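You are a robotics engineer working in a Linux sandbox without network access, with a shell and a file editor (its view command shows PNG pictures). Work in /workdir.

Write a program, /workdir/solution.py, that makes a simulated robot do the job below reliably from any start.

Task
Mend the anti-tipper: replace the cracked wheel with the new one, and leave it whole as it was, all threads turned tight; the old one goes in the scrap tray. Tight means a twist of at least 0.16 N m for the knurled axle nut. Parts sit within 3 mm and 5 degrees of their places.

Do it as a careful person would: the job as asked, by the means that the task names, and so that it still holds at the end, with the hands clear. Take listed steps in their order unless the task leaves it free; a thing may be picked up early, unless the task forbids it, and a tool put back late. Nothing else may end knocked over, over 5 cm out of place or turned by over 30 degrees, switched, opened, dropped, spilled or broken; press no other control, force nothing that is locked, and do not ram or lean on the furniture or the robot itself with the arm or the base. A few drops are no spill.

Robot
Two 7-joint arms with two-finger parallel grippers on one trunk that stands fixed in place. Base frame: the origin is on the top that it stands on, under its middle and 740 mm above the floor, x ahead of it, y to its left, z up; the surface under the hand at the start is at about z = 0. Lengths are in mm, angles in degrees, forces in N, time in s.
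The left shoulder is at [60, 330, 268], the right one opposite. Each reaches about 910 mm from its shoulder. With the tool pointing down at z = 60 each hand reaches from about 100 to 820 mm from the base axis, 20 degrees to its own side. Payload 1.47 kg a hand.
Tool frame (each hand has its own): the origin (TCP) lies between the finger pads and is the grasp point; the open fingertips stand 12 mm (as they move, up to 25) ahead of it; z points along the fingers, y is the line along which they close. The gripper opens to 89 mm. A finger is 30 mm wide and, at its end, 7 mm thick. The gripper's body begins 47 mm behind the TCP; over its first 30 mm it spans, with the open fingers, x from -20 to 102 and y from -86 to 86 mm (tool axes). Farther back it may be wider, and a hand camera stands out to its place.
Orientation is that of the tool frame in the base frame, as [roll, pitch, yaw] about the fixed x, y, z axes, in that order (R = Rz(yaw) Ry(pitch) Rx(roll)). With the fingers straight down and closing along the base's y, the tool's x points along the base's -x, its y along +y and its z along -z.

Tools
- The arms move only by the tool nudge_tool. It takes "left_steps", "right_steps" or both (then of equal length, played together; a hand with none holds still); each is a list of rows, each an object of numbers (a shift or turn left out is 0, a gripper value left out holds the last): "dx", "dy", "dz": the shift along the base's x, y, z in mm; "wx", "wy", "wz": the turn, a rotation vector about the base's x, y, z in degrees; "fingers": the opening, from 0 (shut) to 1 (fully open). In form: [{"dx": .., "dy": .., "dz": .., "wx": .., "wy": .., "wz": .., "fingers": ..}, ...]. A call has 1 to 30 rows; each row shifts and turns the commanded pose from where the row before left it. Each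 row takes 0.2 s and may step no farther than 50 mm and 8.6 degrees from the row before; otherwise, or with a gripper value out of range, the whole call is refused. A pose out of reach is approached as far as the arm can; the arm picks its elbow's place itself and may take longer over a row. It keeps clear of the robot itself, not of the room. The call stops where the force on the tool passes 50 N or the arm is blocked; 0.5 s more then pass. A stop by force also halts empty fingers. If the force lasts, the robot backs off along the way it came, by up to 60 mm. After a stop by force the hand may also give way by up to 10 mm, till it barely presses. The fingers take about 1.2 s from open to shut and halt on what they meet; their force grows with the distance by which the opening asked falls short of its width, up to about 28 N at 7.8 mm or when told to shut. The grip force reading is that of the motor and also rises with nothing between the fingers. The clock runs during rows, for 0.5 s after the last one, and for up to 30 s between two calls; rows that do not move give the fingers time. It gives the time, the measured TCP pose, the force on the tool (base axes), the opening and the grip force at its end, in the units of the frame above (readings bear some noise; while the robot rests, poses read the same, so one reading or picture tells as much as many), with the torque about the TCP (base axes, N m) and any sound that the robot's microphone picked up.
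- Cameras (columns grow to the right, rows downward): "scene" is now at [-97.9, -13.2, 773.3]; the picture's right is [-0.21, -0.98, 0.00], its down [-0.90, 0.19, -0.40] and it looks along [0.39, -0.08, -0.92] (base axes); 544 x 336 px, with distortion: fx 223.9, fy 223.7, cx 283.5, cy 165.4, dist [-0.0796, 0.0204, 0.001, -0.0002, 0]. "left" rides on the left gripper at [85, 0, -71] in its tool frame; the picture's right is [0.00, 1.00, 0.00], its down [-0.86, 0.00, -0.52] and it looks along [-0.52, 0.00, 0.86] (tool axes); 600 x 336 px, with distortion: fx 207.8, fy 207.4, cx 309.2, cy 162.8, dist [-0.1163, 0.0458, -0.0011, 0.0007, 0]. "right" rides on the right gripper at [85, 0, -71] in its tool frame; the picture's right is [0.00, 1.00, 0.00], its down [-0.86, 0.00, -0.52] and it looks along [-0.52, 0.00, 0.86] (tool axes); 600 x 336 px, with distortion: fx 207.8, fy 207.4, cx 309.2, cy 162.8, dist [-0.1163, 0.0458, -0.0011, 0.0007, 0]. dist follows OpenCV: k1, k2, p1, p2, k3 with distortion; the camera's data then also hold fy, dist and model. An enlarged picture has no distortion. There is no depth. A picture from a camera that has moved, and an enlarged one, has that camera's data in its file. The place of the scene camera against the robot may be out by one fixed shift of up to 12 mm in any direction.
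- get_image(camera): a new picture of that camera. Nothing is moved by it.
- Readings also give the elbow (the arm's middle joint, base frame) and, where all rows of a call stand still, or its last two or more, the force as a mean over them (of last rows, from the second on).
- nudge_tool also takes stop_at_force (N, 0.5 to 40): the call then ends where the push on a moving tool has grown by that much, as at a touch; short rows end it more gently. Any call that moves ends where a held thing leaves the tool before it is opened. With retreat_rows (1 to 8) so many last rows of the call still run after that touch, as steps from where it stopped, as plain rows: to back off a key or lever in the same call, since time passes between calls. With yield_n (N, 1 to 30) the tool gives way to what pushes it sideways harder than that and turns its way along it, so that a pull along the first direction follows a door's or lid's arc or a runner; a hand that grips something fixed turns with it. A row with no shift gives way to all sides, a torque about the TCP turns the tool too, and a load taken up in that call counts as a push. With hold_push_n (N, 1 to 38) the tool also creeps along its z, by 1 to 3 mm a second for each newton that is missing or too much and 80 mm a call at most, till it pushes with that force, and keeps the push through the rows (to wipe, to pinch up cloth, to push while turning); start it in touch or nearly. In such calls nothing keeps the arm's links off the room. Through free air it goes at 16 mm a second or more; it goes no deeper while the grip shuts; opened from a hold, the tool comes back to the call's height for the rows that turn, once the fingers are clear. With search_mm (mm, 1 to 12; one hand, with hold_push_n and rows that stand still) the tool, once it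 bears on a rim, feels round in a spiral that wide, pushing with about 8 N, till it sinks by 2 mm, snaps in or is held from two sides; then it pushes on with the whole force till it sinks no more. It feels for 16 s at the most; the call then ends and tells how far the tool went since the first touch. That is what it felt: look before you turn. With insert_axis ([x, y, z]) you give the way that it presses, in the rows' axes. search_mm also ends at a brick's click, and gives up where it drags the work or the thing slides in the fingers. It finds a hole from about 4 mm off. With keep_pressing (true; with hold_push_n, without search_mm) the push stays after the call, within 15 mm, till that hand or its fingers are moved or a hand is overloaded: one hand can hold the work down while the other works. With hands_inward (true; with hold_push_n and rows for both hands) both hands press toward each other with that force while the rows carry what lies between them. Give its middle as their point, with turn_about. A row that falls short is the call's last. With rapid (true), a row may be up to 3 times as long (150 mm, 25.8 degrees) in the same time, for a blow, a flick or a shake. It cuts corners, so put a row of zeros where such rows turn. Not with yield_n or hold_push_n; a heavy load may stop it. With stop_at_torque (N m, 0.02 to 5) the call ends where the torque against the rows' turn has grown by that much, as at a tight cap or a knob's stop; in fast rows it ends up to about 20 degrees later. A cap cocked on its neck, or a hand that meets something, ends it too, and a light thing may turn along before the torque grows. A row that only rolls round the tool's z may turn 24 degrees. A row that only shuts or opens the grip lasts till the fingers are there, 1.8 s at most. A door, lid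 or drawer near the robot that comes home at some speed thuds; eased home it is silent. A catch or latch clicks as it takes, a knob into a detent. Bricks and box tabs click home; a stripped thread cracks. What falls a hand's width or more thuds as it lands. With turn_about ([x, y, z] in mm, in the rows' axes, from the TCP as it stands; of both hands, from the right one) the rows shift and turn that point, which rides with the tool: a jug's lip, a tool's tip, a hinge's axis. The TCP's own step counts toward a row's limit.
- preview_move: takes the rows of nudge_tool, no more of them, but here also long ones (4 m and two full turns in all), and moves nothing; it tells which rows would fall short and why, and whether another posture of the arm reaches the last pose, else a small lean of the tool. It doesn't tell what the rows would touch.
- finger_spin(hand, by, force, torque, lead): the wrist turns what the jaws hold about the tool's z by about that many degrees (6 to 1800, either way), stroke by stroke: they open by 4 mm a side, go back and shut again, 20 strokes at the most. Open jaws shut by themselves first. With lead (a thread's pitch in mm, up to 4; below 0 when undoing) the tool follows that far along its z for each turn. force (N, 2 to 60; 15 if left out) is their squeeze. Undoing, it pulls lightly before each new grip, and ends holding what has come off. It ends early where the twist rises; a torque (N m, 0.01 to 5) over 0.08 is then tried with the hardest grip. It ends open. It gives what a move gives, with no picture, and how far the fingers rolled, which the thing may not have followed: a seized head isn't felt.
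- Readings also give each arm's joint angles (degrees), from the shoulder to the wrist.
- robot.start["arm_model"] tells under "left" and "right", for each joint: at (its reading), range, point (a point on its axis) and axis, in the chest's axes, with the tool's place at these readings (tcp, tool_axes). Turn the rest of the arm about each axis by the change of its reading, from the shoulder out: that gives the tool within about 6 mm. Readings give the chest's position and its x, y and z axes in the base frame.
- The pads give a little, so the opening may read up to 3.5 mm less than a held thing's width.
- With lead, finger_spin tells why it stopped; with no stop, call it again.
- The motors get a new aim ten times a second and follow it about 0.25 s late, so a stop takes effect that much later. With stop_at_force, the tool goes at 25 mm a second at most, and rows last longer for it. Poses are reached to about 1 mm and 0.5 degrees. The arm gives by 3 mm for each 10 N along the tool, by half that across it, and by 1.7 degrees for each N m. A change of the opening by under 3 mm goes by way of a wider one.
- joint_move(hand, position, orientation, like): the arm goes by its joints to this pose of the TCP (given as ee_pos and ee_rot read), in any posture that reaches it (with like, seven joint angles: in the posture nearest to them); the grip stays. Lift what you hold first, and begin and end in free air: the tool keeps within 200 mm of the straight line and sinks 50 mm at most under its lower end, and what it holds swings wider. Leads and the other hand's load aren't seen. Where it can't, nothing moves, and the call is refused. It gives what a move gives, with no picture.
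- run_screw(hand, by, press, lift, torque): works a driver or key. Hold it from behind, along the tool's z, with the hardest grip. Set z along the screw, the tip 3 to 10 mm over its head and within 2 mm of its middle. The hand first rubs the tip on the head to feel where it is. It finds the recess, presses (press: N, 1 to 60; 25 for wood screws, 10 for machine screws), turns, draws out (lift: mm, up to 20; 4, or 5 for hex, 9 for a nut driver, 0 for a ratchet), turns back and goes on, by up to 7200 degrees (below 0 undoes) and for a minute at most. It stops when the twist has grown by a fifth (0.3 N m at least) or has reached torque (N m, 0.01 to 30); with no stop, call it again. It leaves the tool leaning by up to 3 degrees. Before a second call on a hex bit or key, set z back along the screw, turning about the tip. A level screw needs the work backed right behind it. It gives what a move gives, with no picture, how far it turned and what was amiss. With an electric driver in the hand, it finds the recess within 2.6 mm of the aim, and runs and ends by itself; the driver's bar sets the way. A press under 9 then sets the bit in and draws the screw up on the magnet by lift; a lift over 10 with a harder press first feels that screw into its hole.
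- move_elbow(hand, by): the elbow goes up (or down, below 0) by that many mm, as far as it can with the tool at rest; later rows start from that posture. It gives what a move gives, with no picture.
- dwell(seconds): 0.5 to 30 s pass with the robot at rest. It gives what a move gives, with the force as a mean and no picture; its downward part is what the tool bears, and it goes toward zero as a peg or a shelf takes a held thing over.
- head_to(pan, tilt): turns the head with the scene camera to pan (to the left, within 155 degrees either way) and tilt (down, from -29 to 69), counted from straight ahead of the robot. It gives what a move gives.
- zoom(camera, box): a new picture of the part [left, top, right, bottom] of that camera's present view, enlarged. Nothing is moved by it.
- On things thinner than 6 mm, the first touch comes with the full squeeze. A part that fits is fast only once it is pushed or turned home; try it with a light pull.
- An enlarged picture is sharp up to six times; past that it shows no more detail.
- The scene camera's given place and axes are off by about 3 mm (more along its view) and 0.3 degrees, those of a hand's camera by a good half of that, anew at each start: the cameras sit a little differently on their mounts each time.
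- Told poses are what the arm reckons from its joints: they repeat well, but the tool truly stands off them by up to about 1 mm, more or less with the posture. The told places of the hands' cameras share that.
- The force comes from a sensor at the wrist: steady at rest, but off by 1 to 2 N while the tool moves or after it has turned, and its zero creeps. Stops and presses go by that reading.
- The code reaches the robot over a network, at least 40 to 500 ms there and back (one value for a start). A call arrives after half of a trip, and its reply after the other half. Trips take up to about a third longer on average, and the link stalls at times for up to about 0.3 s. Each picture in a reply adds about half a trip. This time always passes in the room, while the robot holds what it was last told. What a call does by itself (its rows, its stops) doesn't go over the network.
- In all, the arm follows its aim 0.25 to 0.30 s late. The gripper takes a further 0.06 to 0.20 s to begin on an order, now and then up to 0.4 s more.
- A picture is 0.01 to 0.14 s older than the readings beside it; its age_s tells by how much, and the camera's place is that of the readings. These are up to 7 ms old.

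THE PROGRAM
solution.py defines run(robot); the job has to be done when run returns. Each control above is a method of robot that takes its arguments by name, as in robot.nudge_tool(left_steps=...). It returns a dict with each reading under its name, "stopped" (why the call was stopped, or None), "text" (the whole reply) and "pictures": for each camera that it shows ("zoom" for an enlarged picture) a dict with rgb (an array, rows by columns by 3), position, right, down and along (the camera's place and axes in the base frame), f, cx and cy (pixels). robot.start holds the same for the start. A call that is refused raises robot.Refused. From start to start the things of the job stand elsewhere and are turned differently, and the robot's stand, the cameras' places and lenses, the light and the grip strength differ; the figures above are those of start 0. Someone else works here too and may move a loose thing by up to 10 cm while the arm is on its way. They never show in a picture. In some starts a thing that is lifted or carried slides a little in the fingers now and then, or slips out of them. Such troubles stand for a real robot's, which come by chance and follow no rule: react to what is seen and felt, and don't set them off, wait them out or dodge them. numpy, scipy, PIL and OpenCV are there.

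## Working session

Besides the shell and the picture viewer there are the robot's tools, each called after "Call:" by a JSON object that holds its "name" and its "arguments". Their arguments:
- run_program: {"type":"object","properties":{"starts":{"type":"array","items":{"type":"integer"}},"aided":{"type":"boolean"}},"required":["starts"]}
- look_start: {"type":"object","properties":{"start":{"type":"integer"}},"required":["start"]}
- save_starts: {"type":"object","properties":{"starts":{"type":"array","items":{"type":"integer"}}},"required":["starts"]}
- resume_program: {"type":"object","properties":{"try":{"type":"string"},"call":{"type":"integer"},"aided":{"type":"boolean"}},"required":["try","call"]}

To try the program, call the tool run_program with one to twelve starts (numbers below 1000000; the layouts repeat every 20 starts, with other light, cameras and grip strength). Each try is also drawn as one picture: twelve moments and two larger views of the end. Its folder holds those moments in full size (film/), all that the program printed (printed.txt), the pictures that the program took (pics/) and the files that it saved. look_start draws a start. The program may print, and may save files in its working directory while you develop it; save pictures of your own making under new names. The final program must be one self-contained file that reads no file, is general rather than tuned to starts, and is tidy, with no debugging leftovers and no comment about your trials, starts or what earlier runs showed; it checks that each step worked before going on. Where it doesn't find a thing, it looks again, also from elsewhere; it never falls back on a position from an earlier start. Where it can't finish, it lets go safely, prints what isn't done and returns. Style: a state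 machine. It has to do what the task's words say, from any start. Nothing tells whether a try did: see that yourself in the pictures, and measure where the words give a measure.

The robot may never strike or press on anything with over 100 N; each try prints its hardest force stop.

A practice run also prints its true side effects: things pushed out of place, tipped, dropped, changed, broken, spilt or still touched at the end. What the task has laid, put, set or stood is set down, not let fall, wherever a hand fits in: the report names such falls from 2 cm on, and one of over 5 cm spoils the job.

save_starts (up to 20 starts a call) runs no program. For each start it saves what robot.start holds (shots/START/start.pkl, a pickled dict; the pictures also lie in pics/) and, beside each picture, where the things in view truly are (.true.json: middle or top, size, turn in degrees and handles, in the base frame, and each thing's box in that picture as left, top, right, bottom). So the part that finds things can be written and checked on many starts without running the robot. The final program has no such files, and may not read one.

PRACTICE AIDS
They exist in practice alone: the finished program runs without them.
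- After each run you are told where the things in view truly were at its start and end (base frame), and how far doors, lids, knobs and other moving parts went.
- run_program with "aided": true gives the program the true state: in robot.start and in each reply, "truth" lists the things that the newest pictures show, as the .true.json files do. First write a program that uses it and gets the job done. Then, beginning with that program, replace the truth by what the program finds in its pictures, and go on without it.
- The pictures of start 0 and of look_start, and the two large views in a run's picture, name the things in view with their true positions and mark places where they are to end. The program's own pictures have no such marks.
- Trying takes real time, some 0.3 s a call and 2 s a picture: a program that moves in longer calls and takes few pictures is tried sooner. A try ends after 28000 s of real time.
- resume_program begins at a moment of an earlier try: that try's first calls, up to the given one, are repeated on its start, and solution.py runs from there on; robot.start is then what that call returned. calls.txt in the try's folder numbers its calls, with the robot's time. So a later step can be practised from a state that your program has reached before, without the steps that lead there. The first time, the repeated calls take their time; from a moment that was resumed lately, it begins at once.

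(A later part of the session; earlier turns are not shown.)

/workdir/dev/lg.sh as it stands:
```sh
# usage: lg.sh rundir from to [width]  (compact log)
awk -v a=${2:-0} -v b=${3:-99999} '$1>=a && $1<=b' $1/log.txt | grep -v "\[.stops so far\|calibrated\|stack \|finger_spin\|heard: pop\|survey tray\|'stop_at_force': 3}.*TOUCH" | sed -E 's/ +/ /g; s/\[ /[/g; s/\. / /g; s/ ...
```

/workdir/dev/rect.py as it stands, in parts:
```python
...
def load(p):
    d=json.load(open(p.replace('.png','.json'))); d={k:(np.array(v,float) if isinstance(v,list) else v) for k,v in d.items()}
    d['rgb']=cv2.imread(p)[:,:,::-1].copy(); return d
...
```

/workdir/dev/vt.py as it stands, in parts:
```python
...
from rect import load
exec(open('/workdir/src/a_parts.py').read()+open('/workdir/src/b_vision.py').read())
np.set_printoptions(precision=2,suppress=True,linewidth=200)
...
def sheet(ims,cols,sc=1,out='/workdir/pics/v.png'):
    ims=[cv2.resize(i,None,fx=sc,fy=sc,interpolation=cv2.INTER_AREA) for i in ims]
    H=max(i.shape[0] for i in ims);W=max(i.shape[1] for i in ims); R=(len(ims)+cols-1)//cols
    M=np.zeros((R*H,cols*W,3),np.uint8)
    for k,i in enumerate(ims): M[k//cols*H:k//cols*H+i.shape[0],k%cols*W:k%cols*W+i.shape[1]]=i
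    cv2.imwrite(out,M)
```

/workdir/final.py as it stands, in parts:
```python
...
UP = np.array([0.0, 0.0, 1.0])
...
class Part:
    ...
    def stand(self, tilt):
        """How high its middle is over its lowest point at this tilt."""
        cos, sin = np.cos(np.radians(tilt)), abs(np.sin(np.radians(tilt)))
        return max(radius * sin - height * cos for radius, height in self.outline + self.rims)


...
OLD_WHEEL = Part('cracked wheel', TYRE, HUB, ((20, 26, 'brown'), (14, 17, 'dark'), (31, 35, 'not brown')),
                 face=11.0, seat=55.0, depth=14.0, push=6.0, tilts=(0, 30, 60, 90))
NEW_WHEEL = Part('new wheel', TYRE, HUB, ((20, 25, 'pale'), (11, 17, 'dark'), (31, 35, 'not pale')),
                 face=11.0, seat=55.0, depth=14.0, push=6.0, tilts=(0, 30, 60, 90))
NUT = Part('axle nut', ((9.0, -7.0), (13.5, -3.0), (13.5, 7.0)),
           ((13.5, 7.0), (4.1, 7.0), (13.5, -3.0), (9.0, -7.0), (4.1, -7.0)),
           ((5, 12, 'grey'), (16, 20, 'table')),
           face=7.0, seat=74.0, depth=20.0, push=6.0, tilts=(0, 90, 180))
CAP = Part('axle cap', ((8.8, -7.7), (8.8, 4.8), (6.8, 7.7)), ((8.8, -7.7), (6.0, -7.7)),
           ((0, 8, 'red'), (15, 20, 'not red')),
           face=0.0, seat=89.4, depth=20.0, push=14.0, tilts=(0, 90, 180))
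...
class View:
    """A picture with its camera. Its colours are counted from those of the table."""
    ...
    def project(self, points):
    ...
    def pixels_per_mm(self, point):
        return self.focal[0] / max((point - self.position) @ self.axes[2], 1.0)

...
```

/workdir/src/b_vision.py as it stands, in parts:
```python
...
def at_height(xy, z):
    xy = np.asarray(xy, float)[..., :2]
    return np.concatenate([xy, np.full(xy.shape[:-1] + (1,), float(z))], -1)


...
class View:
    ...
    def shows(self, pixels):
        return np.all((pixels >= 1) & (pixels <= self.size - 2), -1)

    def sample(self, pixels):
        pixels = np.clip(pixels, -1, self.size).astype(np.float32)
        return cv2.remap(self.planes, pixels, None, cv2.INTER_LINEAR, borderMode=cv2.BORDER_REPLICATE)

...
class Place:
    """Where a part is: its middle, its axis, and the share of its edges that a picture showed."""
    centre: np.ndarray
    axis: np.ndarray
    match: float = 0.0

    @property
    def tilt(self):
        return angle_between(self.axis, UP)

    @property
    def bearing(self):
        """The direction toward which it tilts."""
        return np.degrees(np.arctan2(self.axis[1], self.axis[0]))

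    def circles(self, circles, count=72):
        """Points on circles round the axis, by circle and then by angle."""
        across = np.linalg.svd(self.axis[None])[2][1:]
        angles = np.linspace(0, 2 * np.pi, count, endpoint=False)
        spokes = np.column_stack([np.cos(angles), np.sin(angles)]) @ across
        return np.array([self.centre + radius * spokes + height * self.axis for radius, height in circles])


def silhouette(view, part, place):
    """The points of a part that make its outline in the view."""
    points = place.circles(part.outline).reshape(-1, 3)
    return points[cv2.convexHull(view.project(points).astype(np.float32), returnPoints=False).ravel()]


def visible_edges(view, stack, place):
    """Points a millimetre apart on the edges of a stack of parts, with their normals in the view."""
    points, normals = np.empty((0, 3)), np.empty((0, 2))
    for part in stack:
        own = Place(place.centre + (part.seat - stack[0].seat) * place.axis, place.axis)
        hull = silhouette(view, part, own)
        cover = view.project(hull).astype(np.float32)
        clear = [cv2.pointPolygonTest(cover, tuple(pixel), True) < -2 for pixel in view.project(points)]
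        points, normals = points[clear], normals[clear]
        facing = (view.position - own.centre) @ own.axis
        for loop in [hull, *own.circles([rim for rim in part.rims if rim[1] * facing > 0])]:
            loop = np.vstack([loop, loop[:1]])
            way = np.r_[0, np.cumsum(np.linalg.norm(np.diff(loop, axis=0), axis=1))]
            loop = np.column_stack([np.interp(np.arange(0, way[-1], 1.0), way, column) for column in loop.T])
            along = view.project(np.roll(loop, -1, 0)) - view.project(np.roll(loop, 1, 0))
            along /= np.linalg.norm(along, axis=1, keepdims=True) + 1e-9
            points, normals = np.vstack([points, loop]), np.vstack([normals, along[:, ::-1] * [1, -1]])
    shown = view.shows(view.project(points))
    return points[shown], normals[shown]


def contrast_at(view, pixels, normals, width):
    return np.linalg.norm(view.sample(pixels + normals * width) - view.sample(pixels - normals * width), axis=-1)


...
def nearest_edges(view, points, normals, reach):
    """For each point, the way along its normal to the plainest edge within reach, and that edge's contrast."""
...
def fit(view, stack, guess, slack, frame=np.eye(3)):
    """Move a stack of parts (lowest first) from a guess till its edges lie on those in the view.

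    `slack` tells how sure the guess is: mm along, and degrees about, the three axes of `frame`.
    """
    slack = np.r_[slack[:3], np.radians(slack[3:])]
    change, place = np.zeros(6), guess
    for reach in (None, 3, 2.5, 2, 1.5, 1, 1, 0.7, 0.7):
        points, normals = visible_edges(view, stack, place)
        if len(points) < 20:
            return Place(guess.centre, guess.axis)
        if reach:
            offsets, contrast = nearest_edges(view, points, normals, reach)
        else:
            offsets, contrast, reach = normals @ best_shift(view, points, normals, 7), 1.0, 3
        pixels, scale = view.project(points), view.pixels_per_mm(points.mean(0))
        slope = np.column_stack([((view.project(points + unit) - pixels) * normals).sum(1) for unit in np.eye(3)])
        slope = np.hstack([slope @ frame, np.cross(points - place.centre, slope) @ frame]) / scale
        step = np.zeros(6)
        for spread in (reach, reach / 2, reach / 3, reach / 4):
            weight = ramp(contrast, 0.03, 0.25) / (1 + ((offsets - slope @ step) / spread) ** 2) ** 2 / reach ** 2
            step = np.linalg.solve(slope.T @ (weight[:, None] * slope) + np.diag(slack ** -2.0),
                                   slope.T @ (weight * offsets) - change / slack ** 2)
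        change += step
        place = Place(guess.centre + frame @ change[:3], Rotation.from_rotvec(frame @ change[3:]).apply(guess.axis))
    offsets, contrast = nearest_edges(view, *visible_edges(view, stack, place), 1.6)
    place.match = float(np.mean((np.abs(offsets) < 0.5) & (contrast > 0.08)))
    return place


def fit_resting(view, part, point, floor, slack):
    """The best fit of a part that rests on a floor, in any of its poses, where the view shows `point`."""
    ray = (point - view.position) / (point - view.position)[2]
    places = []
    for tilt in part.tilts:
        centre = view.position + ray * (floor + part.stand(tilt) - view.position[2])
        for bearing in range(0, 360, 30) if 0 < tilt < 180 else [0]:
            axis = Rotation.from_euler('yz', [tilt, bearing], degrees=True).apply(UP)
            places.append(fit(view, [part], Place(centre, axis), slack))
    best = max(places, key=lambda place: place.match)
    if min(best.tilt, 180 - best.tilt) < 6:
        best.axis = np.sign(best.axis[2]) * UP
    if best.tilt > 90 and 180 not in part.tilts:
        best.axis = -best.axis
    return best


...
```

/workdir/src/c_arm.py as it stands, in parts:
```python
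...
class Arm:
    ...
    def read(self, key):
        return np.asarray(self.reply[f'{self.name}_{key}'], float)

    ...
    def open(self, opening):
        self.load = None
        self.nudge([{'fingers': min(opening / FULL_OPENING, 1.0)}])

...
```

```bash
cd /workdir && grep "^ 241" runs/027_start2/log.txt | cut -c1-330; grep "survey" runs/027_start4/log.txt | cut -c1-90; sh dev/lg.sh runs/027_start17 120 600 180 | grep -v "^ *[0-9]* [0-9.]* >" | head -90
```

```text
 241  342.2 nudge_tool right {} [302.4, -108.5, 62.8] [179.9, -12.0, 143.7] op 32.5 ['stops so far: 1, the hardest at 50 N', 'stopped in row 2 (right hand): the force on the tool passed its limit at 50 N (the readings are from after the stop); the commanded pose is now the measured one']
 241  342.2 SETBACK the right hand was held up
 241  342.2 GAVE UP
 241  342.2 > pick_up axle cap
   7   11.8    survey tray (array([226.,  80.]), 108) None
   9   11.8    survey tray (array([226.,  80.]), 108) None ('new whee', [86.0, 224.0], (8,
  35   46.9    survey tray (array([220.,  82.]), 108) None ('new whee', [82.0, 225.0], (4,
 100   89.7    survey tray (array([222.,  82.]), 108) None ('new whee', [81.0, 225.0], (3,
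 137  139.1    survey tray (array([222.,  82.]), 108) None ('new whee', [82.0, 225.0], (4,
 174  189.3    survey tray (array([222.,  82.]), 108) None ('new whee', [82.0, 225.0], (4,
 205  235.1    survey tray (array([222.,  74.]), 108) None ('new whee', [82.0, 225.0], (4,
    self.survey()
  File "solution.py", line 708, in survey
 120 145.1 plan cap left [224.8 33.9 57.9 0 -53 -30] via pv 1 clear 25
 126 158.8 TOPPLED
 130 164.9 joint_move left {} [299.9, 360.1, 349.6] [-179.9, 0.0, -0.1] op 32.6 []
 133 164.9 plan cap left [217 33 27.7 0 0 30] pv 2 clear 8
 138 171.9 rest cap [210.3 32.2 7.7] tilt 0.0 b 0 m 0.95 ERR [-2.7 -0.8 -0.3] true tilt 180
 139 171.9 plan cap left [210.3 32.2 27.7 0 0 45] pv 1 clear 16
 143 174.8 rest cap [210.7 31.6 7.7] tilt 0.0 b 0 m 0.98 ERR [-2.3 -1.4 -0.3] true tilt 180
 147 179.9 rest cap [210 31.2 7.8] tilt 0.0 b 0 m 0.98 ERR [-3 -1.8 -0.2] true tilt 180
 150 184.1 grip left cap [-0 -0 20.] 0 op 18.0 q [-22 -47 94 151 69 52 60.] elbow [-121 198 465.]
 152 185.9 plan cap left [269 6 27.7 0 0 60] pv 3 clear 11
 158 197.8 INVERTED
 164 201.3 plan cap left [275 10 27.7 0 0 75] pv 2 clear 21
 169 209.1 rest cap [269.6 7.2 7.7] tilt 0.0 b 0 m 0.98
 170 209.1 plan cap left [269.6 7.2 27.7 0 0 75] pv 1 clear 21
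 174 211.6 rest cap [269.6 7 7.7] tilt 0.0 b 0 m 0.96
 178 216.7 rest cap [269.5 6.8 7.7] tilt 0.0 b 0 m 0.96
 181 220.8 grip left cap [-0 -0 20.] 0 op 18.0 q [-39 -52 99 141 69 57 84.] elbow [-91 139 440.]
 183 222.6 plan cap left [199.7 -50.2 109.4 0 0 75] pv 3 clear 53
 187 225.1 held cap [198.9 -50.7 120.4] tilt 3.5 b 73 m 0.91 ERR [-1.1 -2.7 0.4] true tilt 180
 193 232.2 plan cap left [242 24 27.7 0 0 15] pv 2 clear 11
 206 255.2 plan nut left [179 33 27.2 0 0 60] pv 2 clear 12
 207 255.2 plan nut left [199.7 -50.2 94.2 0 0 0] pv 1 clear 9
 213 264.5 on axle nut [199.4 -50.2 73.7] tilt 1.0 b 60 m 0.95 ERR [-0.6 -0.2 -0.3] true tilt 0
 218 340.6 on axle nut [199.2 -50.4 75.7] tilt 1.1 b 169 m 0.87 ERR [-0.8 -0.4 -0.3] true tilt 0
 223 411.2 on axle nut [199.2 -50.2 78.2] tilt 1.0 b 167 m 0.88 ERR [-0.8 -0.2 -0.8] true tilt 0
 226 479.3 grip left nut [0 0 20.] 0.0 op 26.9 q [-19 -16 88 139 23 44 54.] elbow [1 255 550.]
 229 481.9 plan nut left [179 33 27.2 0 0 60] pv 1 clear 12
 241 498.5 plan nut left [181 33 27.2 0 0 60] pv 2 clear 13
 246 506.1 rest nut [178.5 32.3 7] tilt 0.0 b 0 m 0.91 ERR [-0.5 -0.7 -0] true tilt 0
 247 506.1 plan nut left [178.5 32.3 27.2 0 0 60] pv 1 clear 12
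 251 509.0 rest nut [178.7 32.2 7] tilt 0.0 b 0 m 0.89 ERR [-0.3 -0.8 0] true tilt 0
 255 514.3 rest nut [178.8 32.9 7] tilt 0.0 b 0 m 0.95 ERR [-0.2 -0.1 -0] true tilt 0
 258 518.2 grip left nut [0 -0 20.2] 0 op 26.9 q [-15 -29 92 155 54 37 90.] elbow [-66 242 523.]
 260 520.0 plan nut left [199.7 -50.2 94.2 0 0 60] pv 3 clear 15
 264 522.5 held nut [198.9 -50.9 119.2] tilt 1.1 b -113 m 0.91 ERR [-0.1 -0.9 -0.8] true tilt 0
 265 522.5 plan nut left [215.3 91.7 52.7 0 -65 -15] via pv 1 clear 14
 271 537.7 TOPPLED
 275 544.0 joint_move left {} [300.6, 360.1, 349.4] [-179.9, 0.1, 0.2] op 42.5 []
 278 544.0 plan nut left [267 80 27.2 0 0 60] pv 2 clear 28
 283 552.1 rest nut [265.8 79.1 7] tilt 0.0 b 0 m 0.93 ERR [-0.2 -0.9 0] true tilt 0
 284 552.1 plan nut left [265.8 79.1 27.2 0 0 60] pv 1 clear 30
 288 554.8 rest nut [265.8 79.2 7] tilt 0.0 b 0 m 0.94 ERR [-0.2 -0.8 0] true tilt 0
 292 560.1 rest nut [266 79.4 7] tilt 0.0 b 0 m 0.94 ERR [-0 -0.6 -0] true tilt 0
 295 564.4 grip left nut [0 -0 20.2] 0 op 27.5 q [-34 -39 93 154 63 44 66.] elbow [-66 184 495.]
 297 566.2 plan nut left [199.7 -50.2 94.2 0 0 60] pv 3 clear 18
 301 569.3 held nut [199.3 -50.4 119.2] tilt 1.5 b -118 m 0.93 ERR [-0.7 -0.4 -0.8] true tilt 0
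 302 569.3 plan nut left [183.7 50.7 52.7 0 -65 -105] via pv 1 clear 15
 308 587.0 TOPPLED
 314 592.8 plan nut left [177 57 27.2 0 0 0] pv 2 clear 12
 319 600.3 rest nut [175.1 57.4 7.1] tilt 180.0 b -180 m 0.90 ERR [-0.9 0.4 0.1] true tilt 180
 320 600.3 plan nut left [178.4 57.4 31.4 0 35 0] pv 1 clear 9
 324 603.8 rest nut [174.7 57.1 7] tilt 180.0 b -180 m 0.73 ERR [-1.3 0.1 0] true tilt 180
 328 608.9 rest nut [175.2 57.5 7.4] tilt 180.0 b -180 m 0.88 ERR [-0.8 0.5 0.4] true tilt 180
 331 613.1 grip left nut [11.2 -0 21.7] -145 op 27.5 q [61 9 -11 145 34 55 23.] elbow [115 251 550.]
 333 614.9 plan nut left [296.7 50.3 26.2 0 -65 -45] pv 3 clear 18
 337 628.1 left {'stop_at_force': 3} [295.6, 49.7, 26.6] [179.6, -65.1, -44.6] op 27.5 ['left hand out of reach, row 9 (row 9: joint 1, 5 at its end (1 is at the shoulder); short b
 337 628.1 SETBACK nothing bears the nut
 339 634.5 plan nut left [307.7 56.6 26.2 0 -65 -75] pv 1 clear 16
 345 646.5 INVERTED
 349 657.6 joint_move left {} [300.3, 360.3, 350.6] [-179.9, -0.1, 0.0] op 41.5 []
 352 657.6 plan nut right [321 10 27.2 0 0 150] pv 2 clear 2
 357 667.8 rest nut [320.6 9.4 7.1] tilt 180.0 b -180 m 0.80 ERR [0.6 -0.6 0.1] true tilt 180
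 358 667.8 plan nut right [319 12.2 31.4 0 35 120] pv 1 clear 9
 362 672.0 rest nut [320.6 8.9 7.1] tilt 180.0 b -180 m 0.79 ERR [0.6 -1.1 0.1] true tilt 180
 366 677.1 rest nut [320.5 9.1 7.2] tilt 180.0 b -180 m 0.84 ERR [0.5 -0.9 0.2] true tilt 180
 369 681.1 grip right nut [11.2 -0 21.7] -145 op 27.2 q [50 28 17 118 -39 65 -26.] elbow [163 -181 504.]
 371 683.0 plan nut right [287 53.8 28.7 0 -55 90] pv 3 clear 5
 383 702.3 plan nut left [289 79 27.2 0 0 60] pv 2 clear 9
 388 709.5 rest nut [283.3 75.7 13.5] tilt 90.5 b 88 m 0.76 ERR [-0.7 -1.3 -0.5] true tilt 90
 389 709.5 plan nut left [283.4 79 35.6 0 35 88] pv 1 clear 4
 393 713.6 rest nut [283.4 74.7 13.6] tilt 90.6 b 88 m 0.89 ERR [-0.6 -2.3 -0.4] true tilt 90
 397 717.9 rest nut [283.5 74.9 13.7] tilt 90.9 b 87 m 0.94 ERR [-0.5 -2.1 -0.3] true tilt 90
 400 722.7 grip left nut [10 0 20.] -56 op 27.2 q [-25 -6 66 161 96 31 40.] elbow [71 282 562.]
 402 724.5 plan nut left [169.2 50 31.2 0 -35 -60] pv 3 clear 21
 403 732.6 left {} [171.6, 51.5, 140.3] [179.8, -33.7, -57.0] op 27.2 ["left hand out of reach, row 27 (row 27: the arm would meet the robot's body; short by 2.0 mm and 3.0 degrees
 405 733.8 SETBACK the place for the nut is not bare
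 410 743.2 joint_move left {} [299.9, 360.0, 349.7] [180.0, 0.0, 0.0] op 27.2 []
 413 743.2 plan nut left [179 52.7 31.2 0 -35 -90] pv 2 clear 25
 416 753.7 SETBACK the place for the nut is not bare
 421 762.9 joint_move left {} [300.1, 360.0, 349.7] [179.9, 0.1, 0.0] op 27.2 []
 428 762.9 plan nut left [188.8 50 31.2 0 -35 -120] pv 6 clear 21
 431 772.9 SETBACK the place for the nut is not bare
 444 779.9 plan nut left [214 92.1 31.2 0 -35 -15] pv 8 clear 25
 447 790.9 SETBACK the place for the nut is not bare
 447 790.9 GAVE UP
 451 799.1 joint_move left {} [300.6, 360.0, 350.1] [179.9, -0.2, -0.2] op 27.2 []
 460 799.1 plan nut left [295 38.1 31.2 0 -35 -15] pv 8 clear 15
 463 809.0 SETBACK the place for the nut is not bare
 476 815.9 plan nut left [164 48 30.4 0 -45 -45] pv 8 clear 3
 479 828.2 SETBACK the place for the nut is not bare
```

```bash
cd /workdir && cat >> dev/vt.py <<'E'
PARTS={p.name:p for p in (OLD_WHEEL,NEW_WHEEL,NUT,CAP)}
def records(pats,kind=None,name=None):
    out=[]
    for pat in pats.split():
      for d in sorted(glob.glob('/workdir/runs/'+pat)):
        try: R=json.load(open(d+'/fits.json'))
        except Exception: continue
        F=[f for f in sorted(glob.glob(d+'/pics/*.png'),key=lambda f:int(f.rsplit('/',1)[1].split('_')[0])) if '/000_' not in f]
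        for r in R:
            if 'kind' in r and (kind is None or r['kind']==kind) and (name is None or r['stack']==[name]): r['file']=F[r['pic']]; out.append(r)
    return out
def rview(r):
    p=load(r['file']); v=View(p,np.array(r['table'],np.float32),np.array(r['pos'])-p['position']); v.rgb=p['rgb']; return v
def crop(v,im,c,R,n=220):
    u=v.project(np.array(c)); s=v.pixels_per_mm(np.array(c))*R*2/n
    return cv2.warpAffine(im,np.array([[s,0,u[0]-s*n/2],[0,s,u[1]-s*n/2]]),(n,n),flags=cv2.INTER_CUBIC|cv2.WARP_INVERSE_MAP)
def raw(v,g=0.6): return np.ascontiguousarray((255*(v.rgb[:,:,::-1]/255.)**g).astype(np.uint8))
def label(im,t): cv2.putText(im,t,(3,14),0,0.45,(0,255,255),1); return im
E
cat > /tmp/r.py <<'E'
exec(open('/workdir/dev/vt.py').read())
R=[r for r in records('027*','rest','axle cap') if r['true']]
print(len(R),[r['true']['tilt'] for r in R])
inv=[r for r in R if r['true']['tilt']>150]; up=[r for r in R if r['true']['tilt']<20]; sd=[r for r in R if 20<r['true']['tilt']<150]
ims=[]
for r in inv[:6]+up[::4][:6]+sd[:3]+sd[-9:]:
    v=rview(r); ims.append(label(crop(v,raw(v),r['centre'],15,200),'%d m%.2f'%(r['true']['tilt'],r['match'])))
sheet(ims,6)
E
python3 /tmp/r.py
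```

```text
91 [0, 0, 0, 90, 90, 90, 90, 90, 90, 90, 90, 90, 90, 90, 90, 90, 90, 90, 90, 90, 90, 90, 90, 90, 90, 90, 90, 90, 90, 90, 90, 90, 90, 180, 180, 180, 0, 0, 0, 0, 0, 0, 180, 180, 180, 0, 0, 0, 88, 88, 88, 88, 88, 88, 88, 88, 88, 88, 88, 88, 88, 88, 88, 88, 88, 88, 88, 88, 88, 88, 88, 88, 88, 88, 88, 88, 88, 88, 88, 0, 0, 0, 0, 0, 0, 90, 90, 90, 180, 180, 180]
```

View /workdir/pics/v.png

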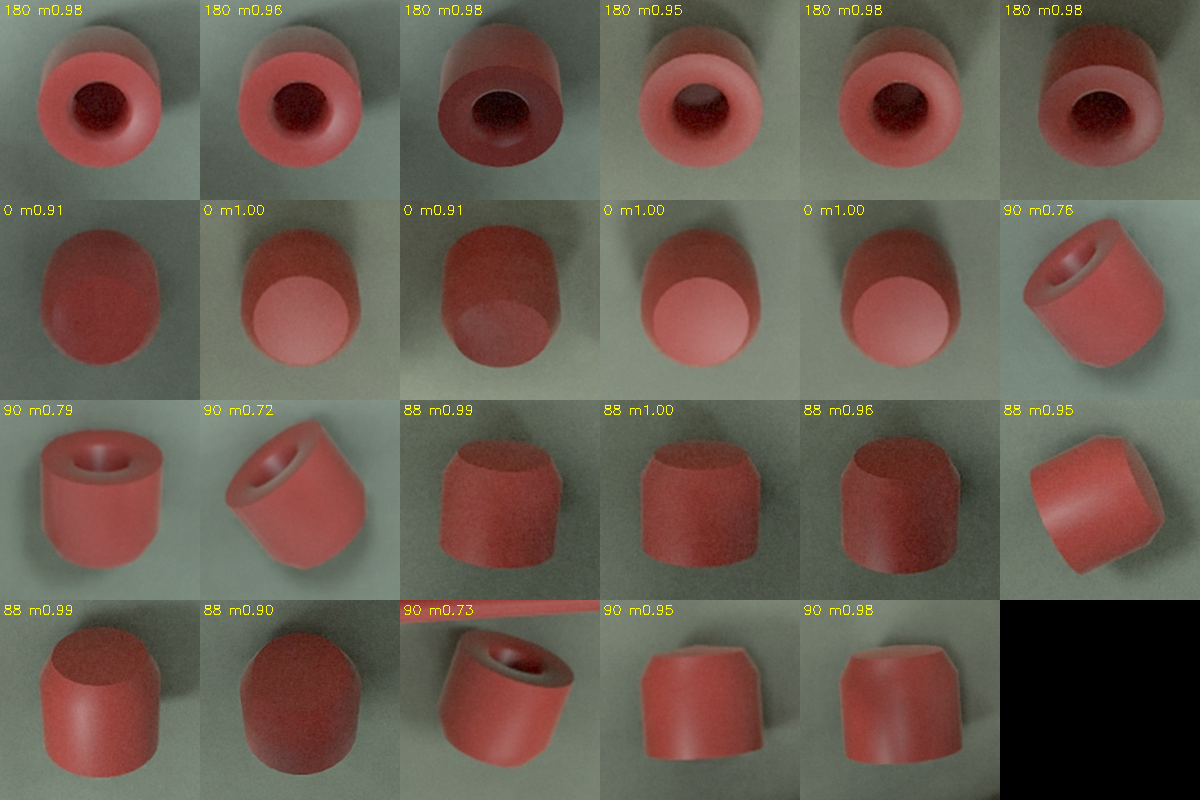

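```bash
cd /workdir && python3 - <<'E'
p='src/b_vision.py'; s=open(p).read()
old=s[s.index('def visible_edges'):s.index('def contrast_at')]
new='''def edge_along(view, loop):
    """Points a millimetre apart along a closed loop, each with the loop's normal in the view."""
    loop = np.vstack([loop, loop[:1]])
    way = np.r_[0, np.cumsum(np.linalg.norm(np.diff(loop, axis=0), axis=1))]
    loop = np.column_stack([np.interp(np.arange(0, way[-1], 1.0), way, column) for column in loop.T])
    along = view.project(np.roll(loop, -1, 0)) - view.project(np.roll(loop, 1, 0))
    along /= np.linalg.norm(along, axis=1, keepdims=True) + 1e-9
    return np.hstack([loop, along[:, ::-1] * [1, -1]])


def depth_within(view, hull, points):
    """How far within an outline the points show, in mm; below 0 outside it."""
    polygon = view.project(hull).astype(np.float32)
    depths = [cv2.pointPolygonTest(polygon, tuple(pixel), True) for pixel in view.project(points)]
    return np.array(depths) / view.pixels_per_mm(hull[0])


def visible_edges(view, stack, place):
    """Points on the edges that a stack of parts shows, and their normals in the view."""
    edges = np.empty((0, 5))
    for part in stack:
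        own = Place(place.centre + (part.seat - stack[0].seat) * place.axis, place.axis)
        hull = silhouette(view, part, own)
        edges = np.vstack([edges[depth_within(view, hull, edges[:, :3]) < -0.3], edge_along(view, hull)])
        sight = (view.position - own.centre) / np.linalg.norm(view.position - own.centre)
        for rim in own.circles([rim for rim in part.rims if np.sign(rim[1]) * (sight @ own.axis) > 0.2]):
            rim = edge_along(view, rim)
            edges = np.vstack([edges, rim[depth_within(view, hull, rim[:, :3]) > 0.7]])
    edges = edges[view.shows(view.project(edges[:, :3]))]
    return edges[:, :3], edges[:, 3:]


'''
s=s.replace(old,new)
s=s.replace('''    """Where a part is: its middle, its axis, and the share of its edges that a picture showed."""
    centre: np.ndarray
    axis: np.ndarray
    match: float = 0.0
''','''    """Where a part is: its middle and its axis; and how much of its edges a picture showed there."""
    centre: np.ndarray
    axis: np.ndarray
    match: float = 0.0      # the share of the edges that showed
    support: float = 0.0    # the length of those that showed, less that of those that did not
''')
s=s.replace('''    place.match = float(np.mean((np.abs(offsets) < 0.5) & (contrast > 0.08)))
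''','''    shown = (np.abs(offsets) < 0.5) & (contrast > 0.08)
    place.match, place.support = shown.mean(), shown.sum() - (~shown).sum()
''')
s=s.replace("best = max(places, key=lambda place: place.match)\n    if min","best = max(places, key=lambda place: place.support)\n    if min")
open(p,'w').write(s)
E
cat > /tmp/tune.py <<'E'
exec(open('/workdir/dev/vt.py').read())
from dataclasses import replace
from scipy.optimize import minimize
import random; random.seed(1)
which=sys.argv[1]
def raw_view(r):
    p=load(r['file']); return View(p,np.array(r['table'],np.float32),np.zeros(3)), np.array(r['pos'])-p['position']
if which=='cap':
    name='axle cap'; x0=[8.8,7.7,6.9,4.8,4.1,-6.0]
    mkp=lambda x: replace(CAP,outline=((x[0],-x[1]),(x[0],x[3]),(x[2],x[1])),rims=((x[0],-x[1]),(x[4],x[5])))
elif which=='nut':
    name='axle nut'; x0=[13.5,7.0,9.0,-3.0,4.1,7.0]
    mkp=lambda x: replace(NUT,outline=((x[2],-x[1]),(x[0],x[3]),(x[0],x[1])),rims=((x[0],x[1]),(x[4],x[5]),(x[0],x[3]),(x[2],-x[1]),(x[4],-x[5])))
R=[r for r in records('027*','rest',name) if r['true'] and np.linalg.norm(np.array(r['centre'])-r['true']['centre'])<6]
G={}
for r in R: G.setdefault((r['file'].split('/')[3],round(r['true']['tilt']/90)),[]).append(r)
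S=[]
for k,L in G.items():
    for r in random.sample(L,min(4,len(L))):
        ax=np.array(r['axis']); t=r['true']['tilt']
        if t<20: ax=UP
        elif t>160: ax=-UP
        elif abs(ax[2])>0.5: continue
        v,sh=raw_view(r); S.append((v,np.array(r['true']['centre'])-sh*[1,1,0],ax,round(t/90)*90))
print(len(S))
def ev(x,verbose=False):
    P=mkp(x); c=[]
    for v,cen,ax,t in S:
        pl=fit(v,[P],Place(at_height(cen,P.stand(t)),ax),(8,8,0.7,3,3,10))
        o,ct=nearest_edges(v,*visible_edges(v,[P],pl),1.2)
        c.append(np.mean(np.where(ct>0.08,np.minimum(np.abs(o),0.7),0.7)))
        if verbose: print(t,'%.2f'%pl.match,end='; ')
    return np.mean(c)
t=time.time(); print(ev(x0,True),time.time()-t)
r=minimize(ev,x0,method='Nelder-Mead',options=dict(maxfev=220,initial_simplex=np.vstack([x0,x0+np.eye(6)*0.35])))
print(r.x,r.fun); ev(r.x,True)
E
(OMP_NUM_THREADS=1 timeout 560 python3 /tmp/tune.py cap > /tmp/cap.txt 2>&1 &  OMP_NUM_THREADS=1 timeout 560 python3 /tmp/tune.py nut > /tmp/nut.txt 2>&1; wait); cat /tmp/cap.txt; echo; cat /tmp/nut.txt
```

```text
32
0 0.89; 0 0.93; 0 0.89; 90 0.65; 90 0.71; 90 0.75; 180 0.96; 180 0.96; 180 0.97; 0 1.00; 0 0.99; 0 0.98; 0 1.00; 180 0.99; 180 0.96; 180 0.91; 0 1.00; 0 1.00; 0 0.94; 90 0.93; 90 0.99; 90 0.95; 0 1.00; 0 1.00; 0 1.00; 0 1.00; 90 0.78; 90 0.94; 90 1.00; 180 0.94; 180 0.94; 180 0.96; 0.16106030833976662 1.0604479312896729
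[ 8.96  7.13  7.03  4.08  3.97 -5.29] 0.13354609635689735
0 0.92; 0 0.93; 0 0.90; 90 0.73; 90 0.81; 90 0.79; 180 0.98; 180 0.93; 180 0.97; 0 1.00; 0 0.97; 0 1.00; 0 1.00; 180 0.96; 180 0.97; 180 0.94; 0 1.00; 0 1.00; 0 0.99; 90 0.98; 90 1.00; 90 0.89; 0 1.00; 0 1.00; 0 1.00; 0 0.92; 90 0.86; 90 0.99; 90 0.93; 180 0.93; 180 0.94; 180 0.95; 
23
0 0.88; 0 0.86; 0 0.88; 0 0.68; 90 0.71; 90 0.46; 90 0.65; 90 0.78; 180 0.75; 180 0.75; 180 0.73; 180 0.68; 0 0.91; 0 0.90; 0 0.91; 0 0.93; 180 0.79; 180 0.73; 180 0.77; 180 0.66; 90 0.78; 90 0.94; 90 0.87; 0.2728293880540319 1.4427776336669922
[13.55  6.92  9.32 -2.85  4.16  6.66] 0.26347615026462207
0 0.88; 0 0.86; 0 0.86; 0 0.69; 90 0.73; 90 0.47; 90 0.64; 90 0.77; 180 0.82; 180 0.80; 180 0.80; 180 0.76; 0 0.88; 0 0.90; 0 0.90; 0 0.88; 180 0.89; 180 0.74; 180 0.86; 180 0.70; 90 0.77; 90 0.93; 90 0.85; 
```

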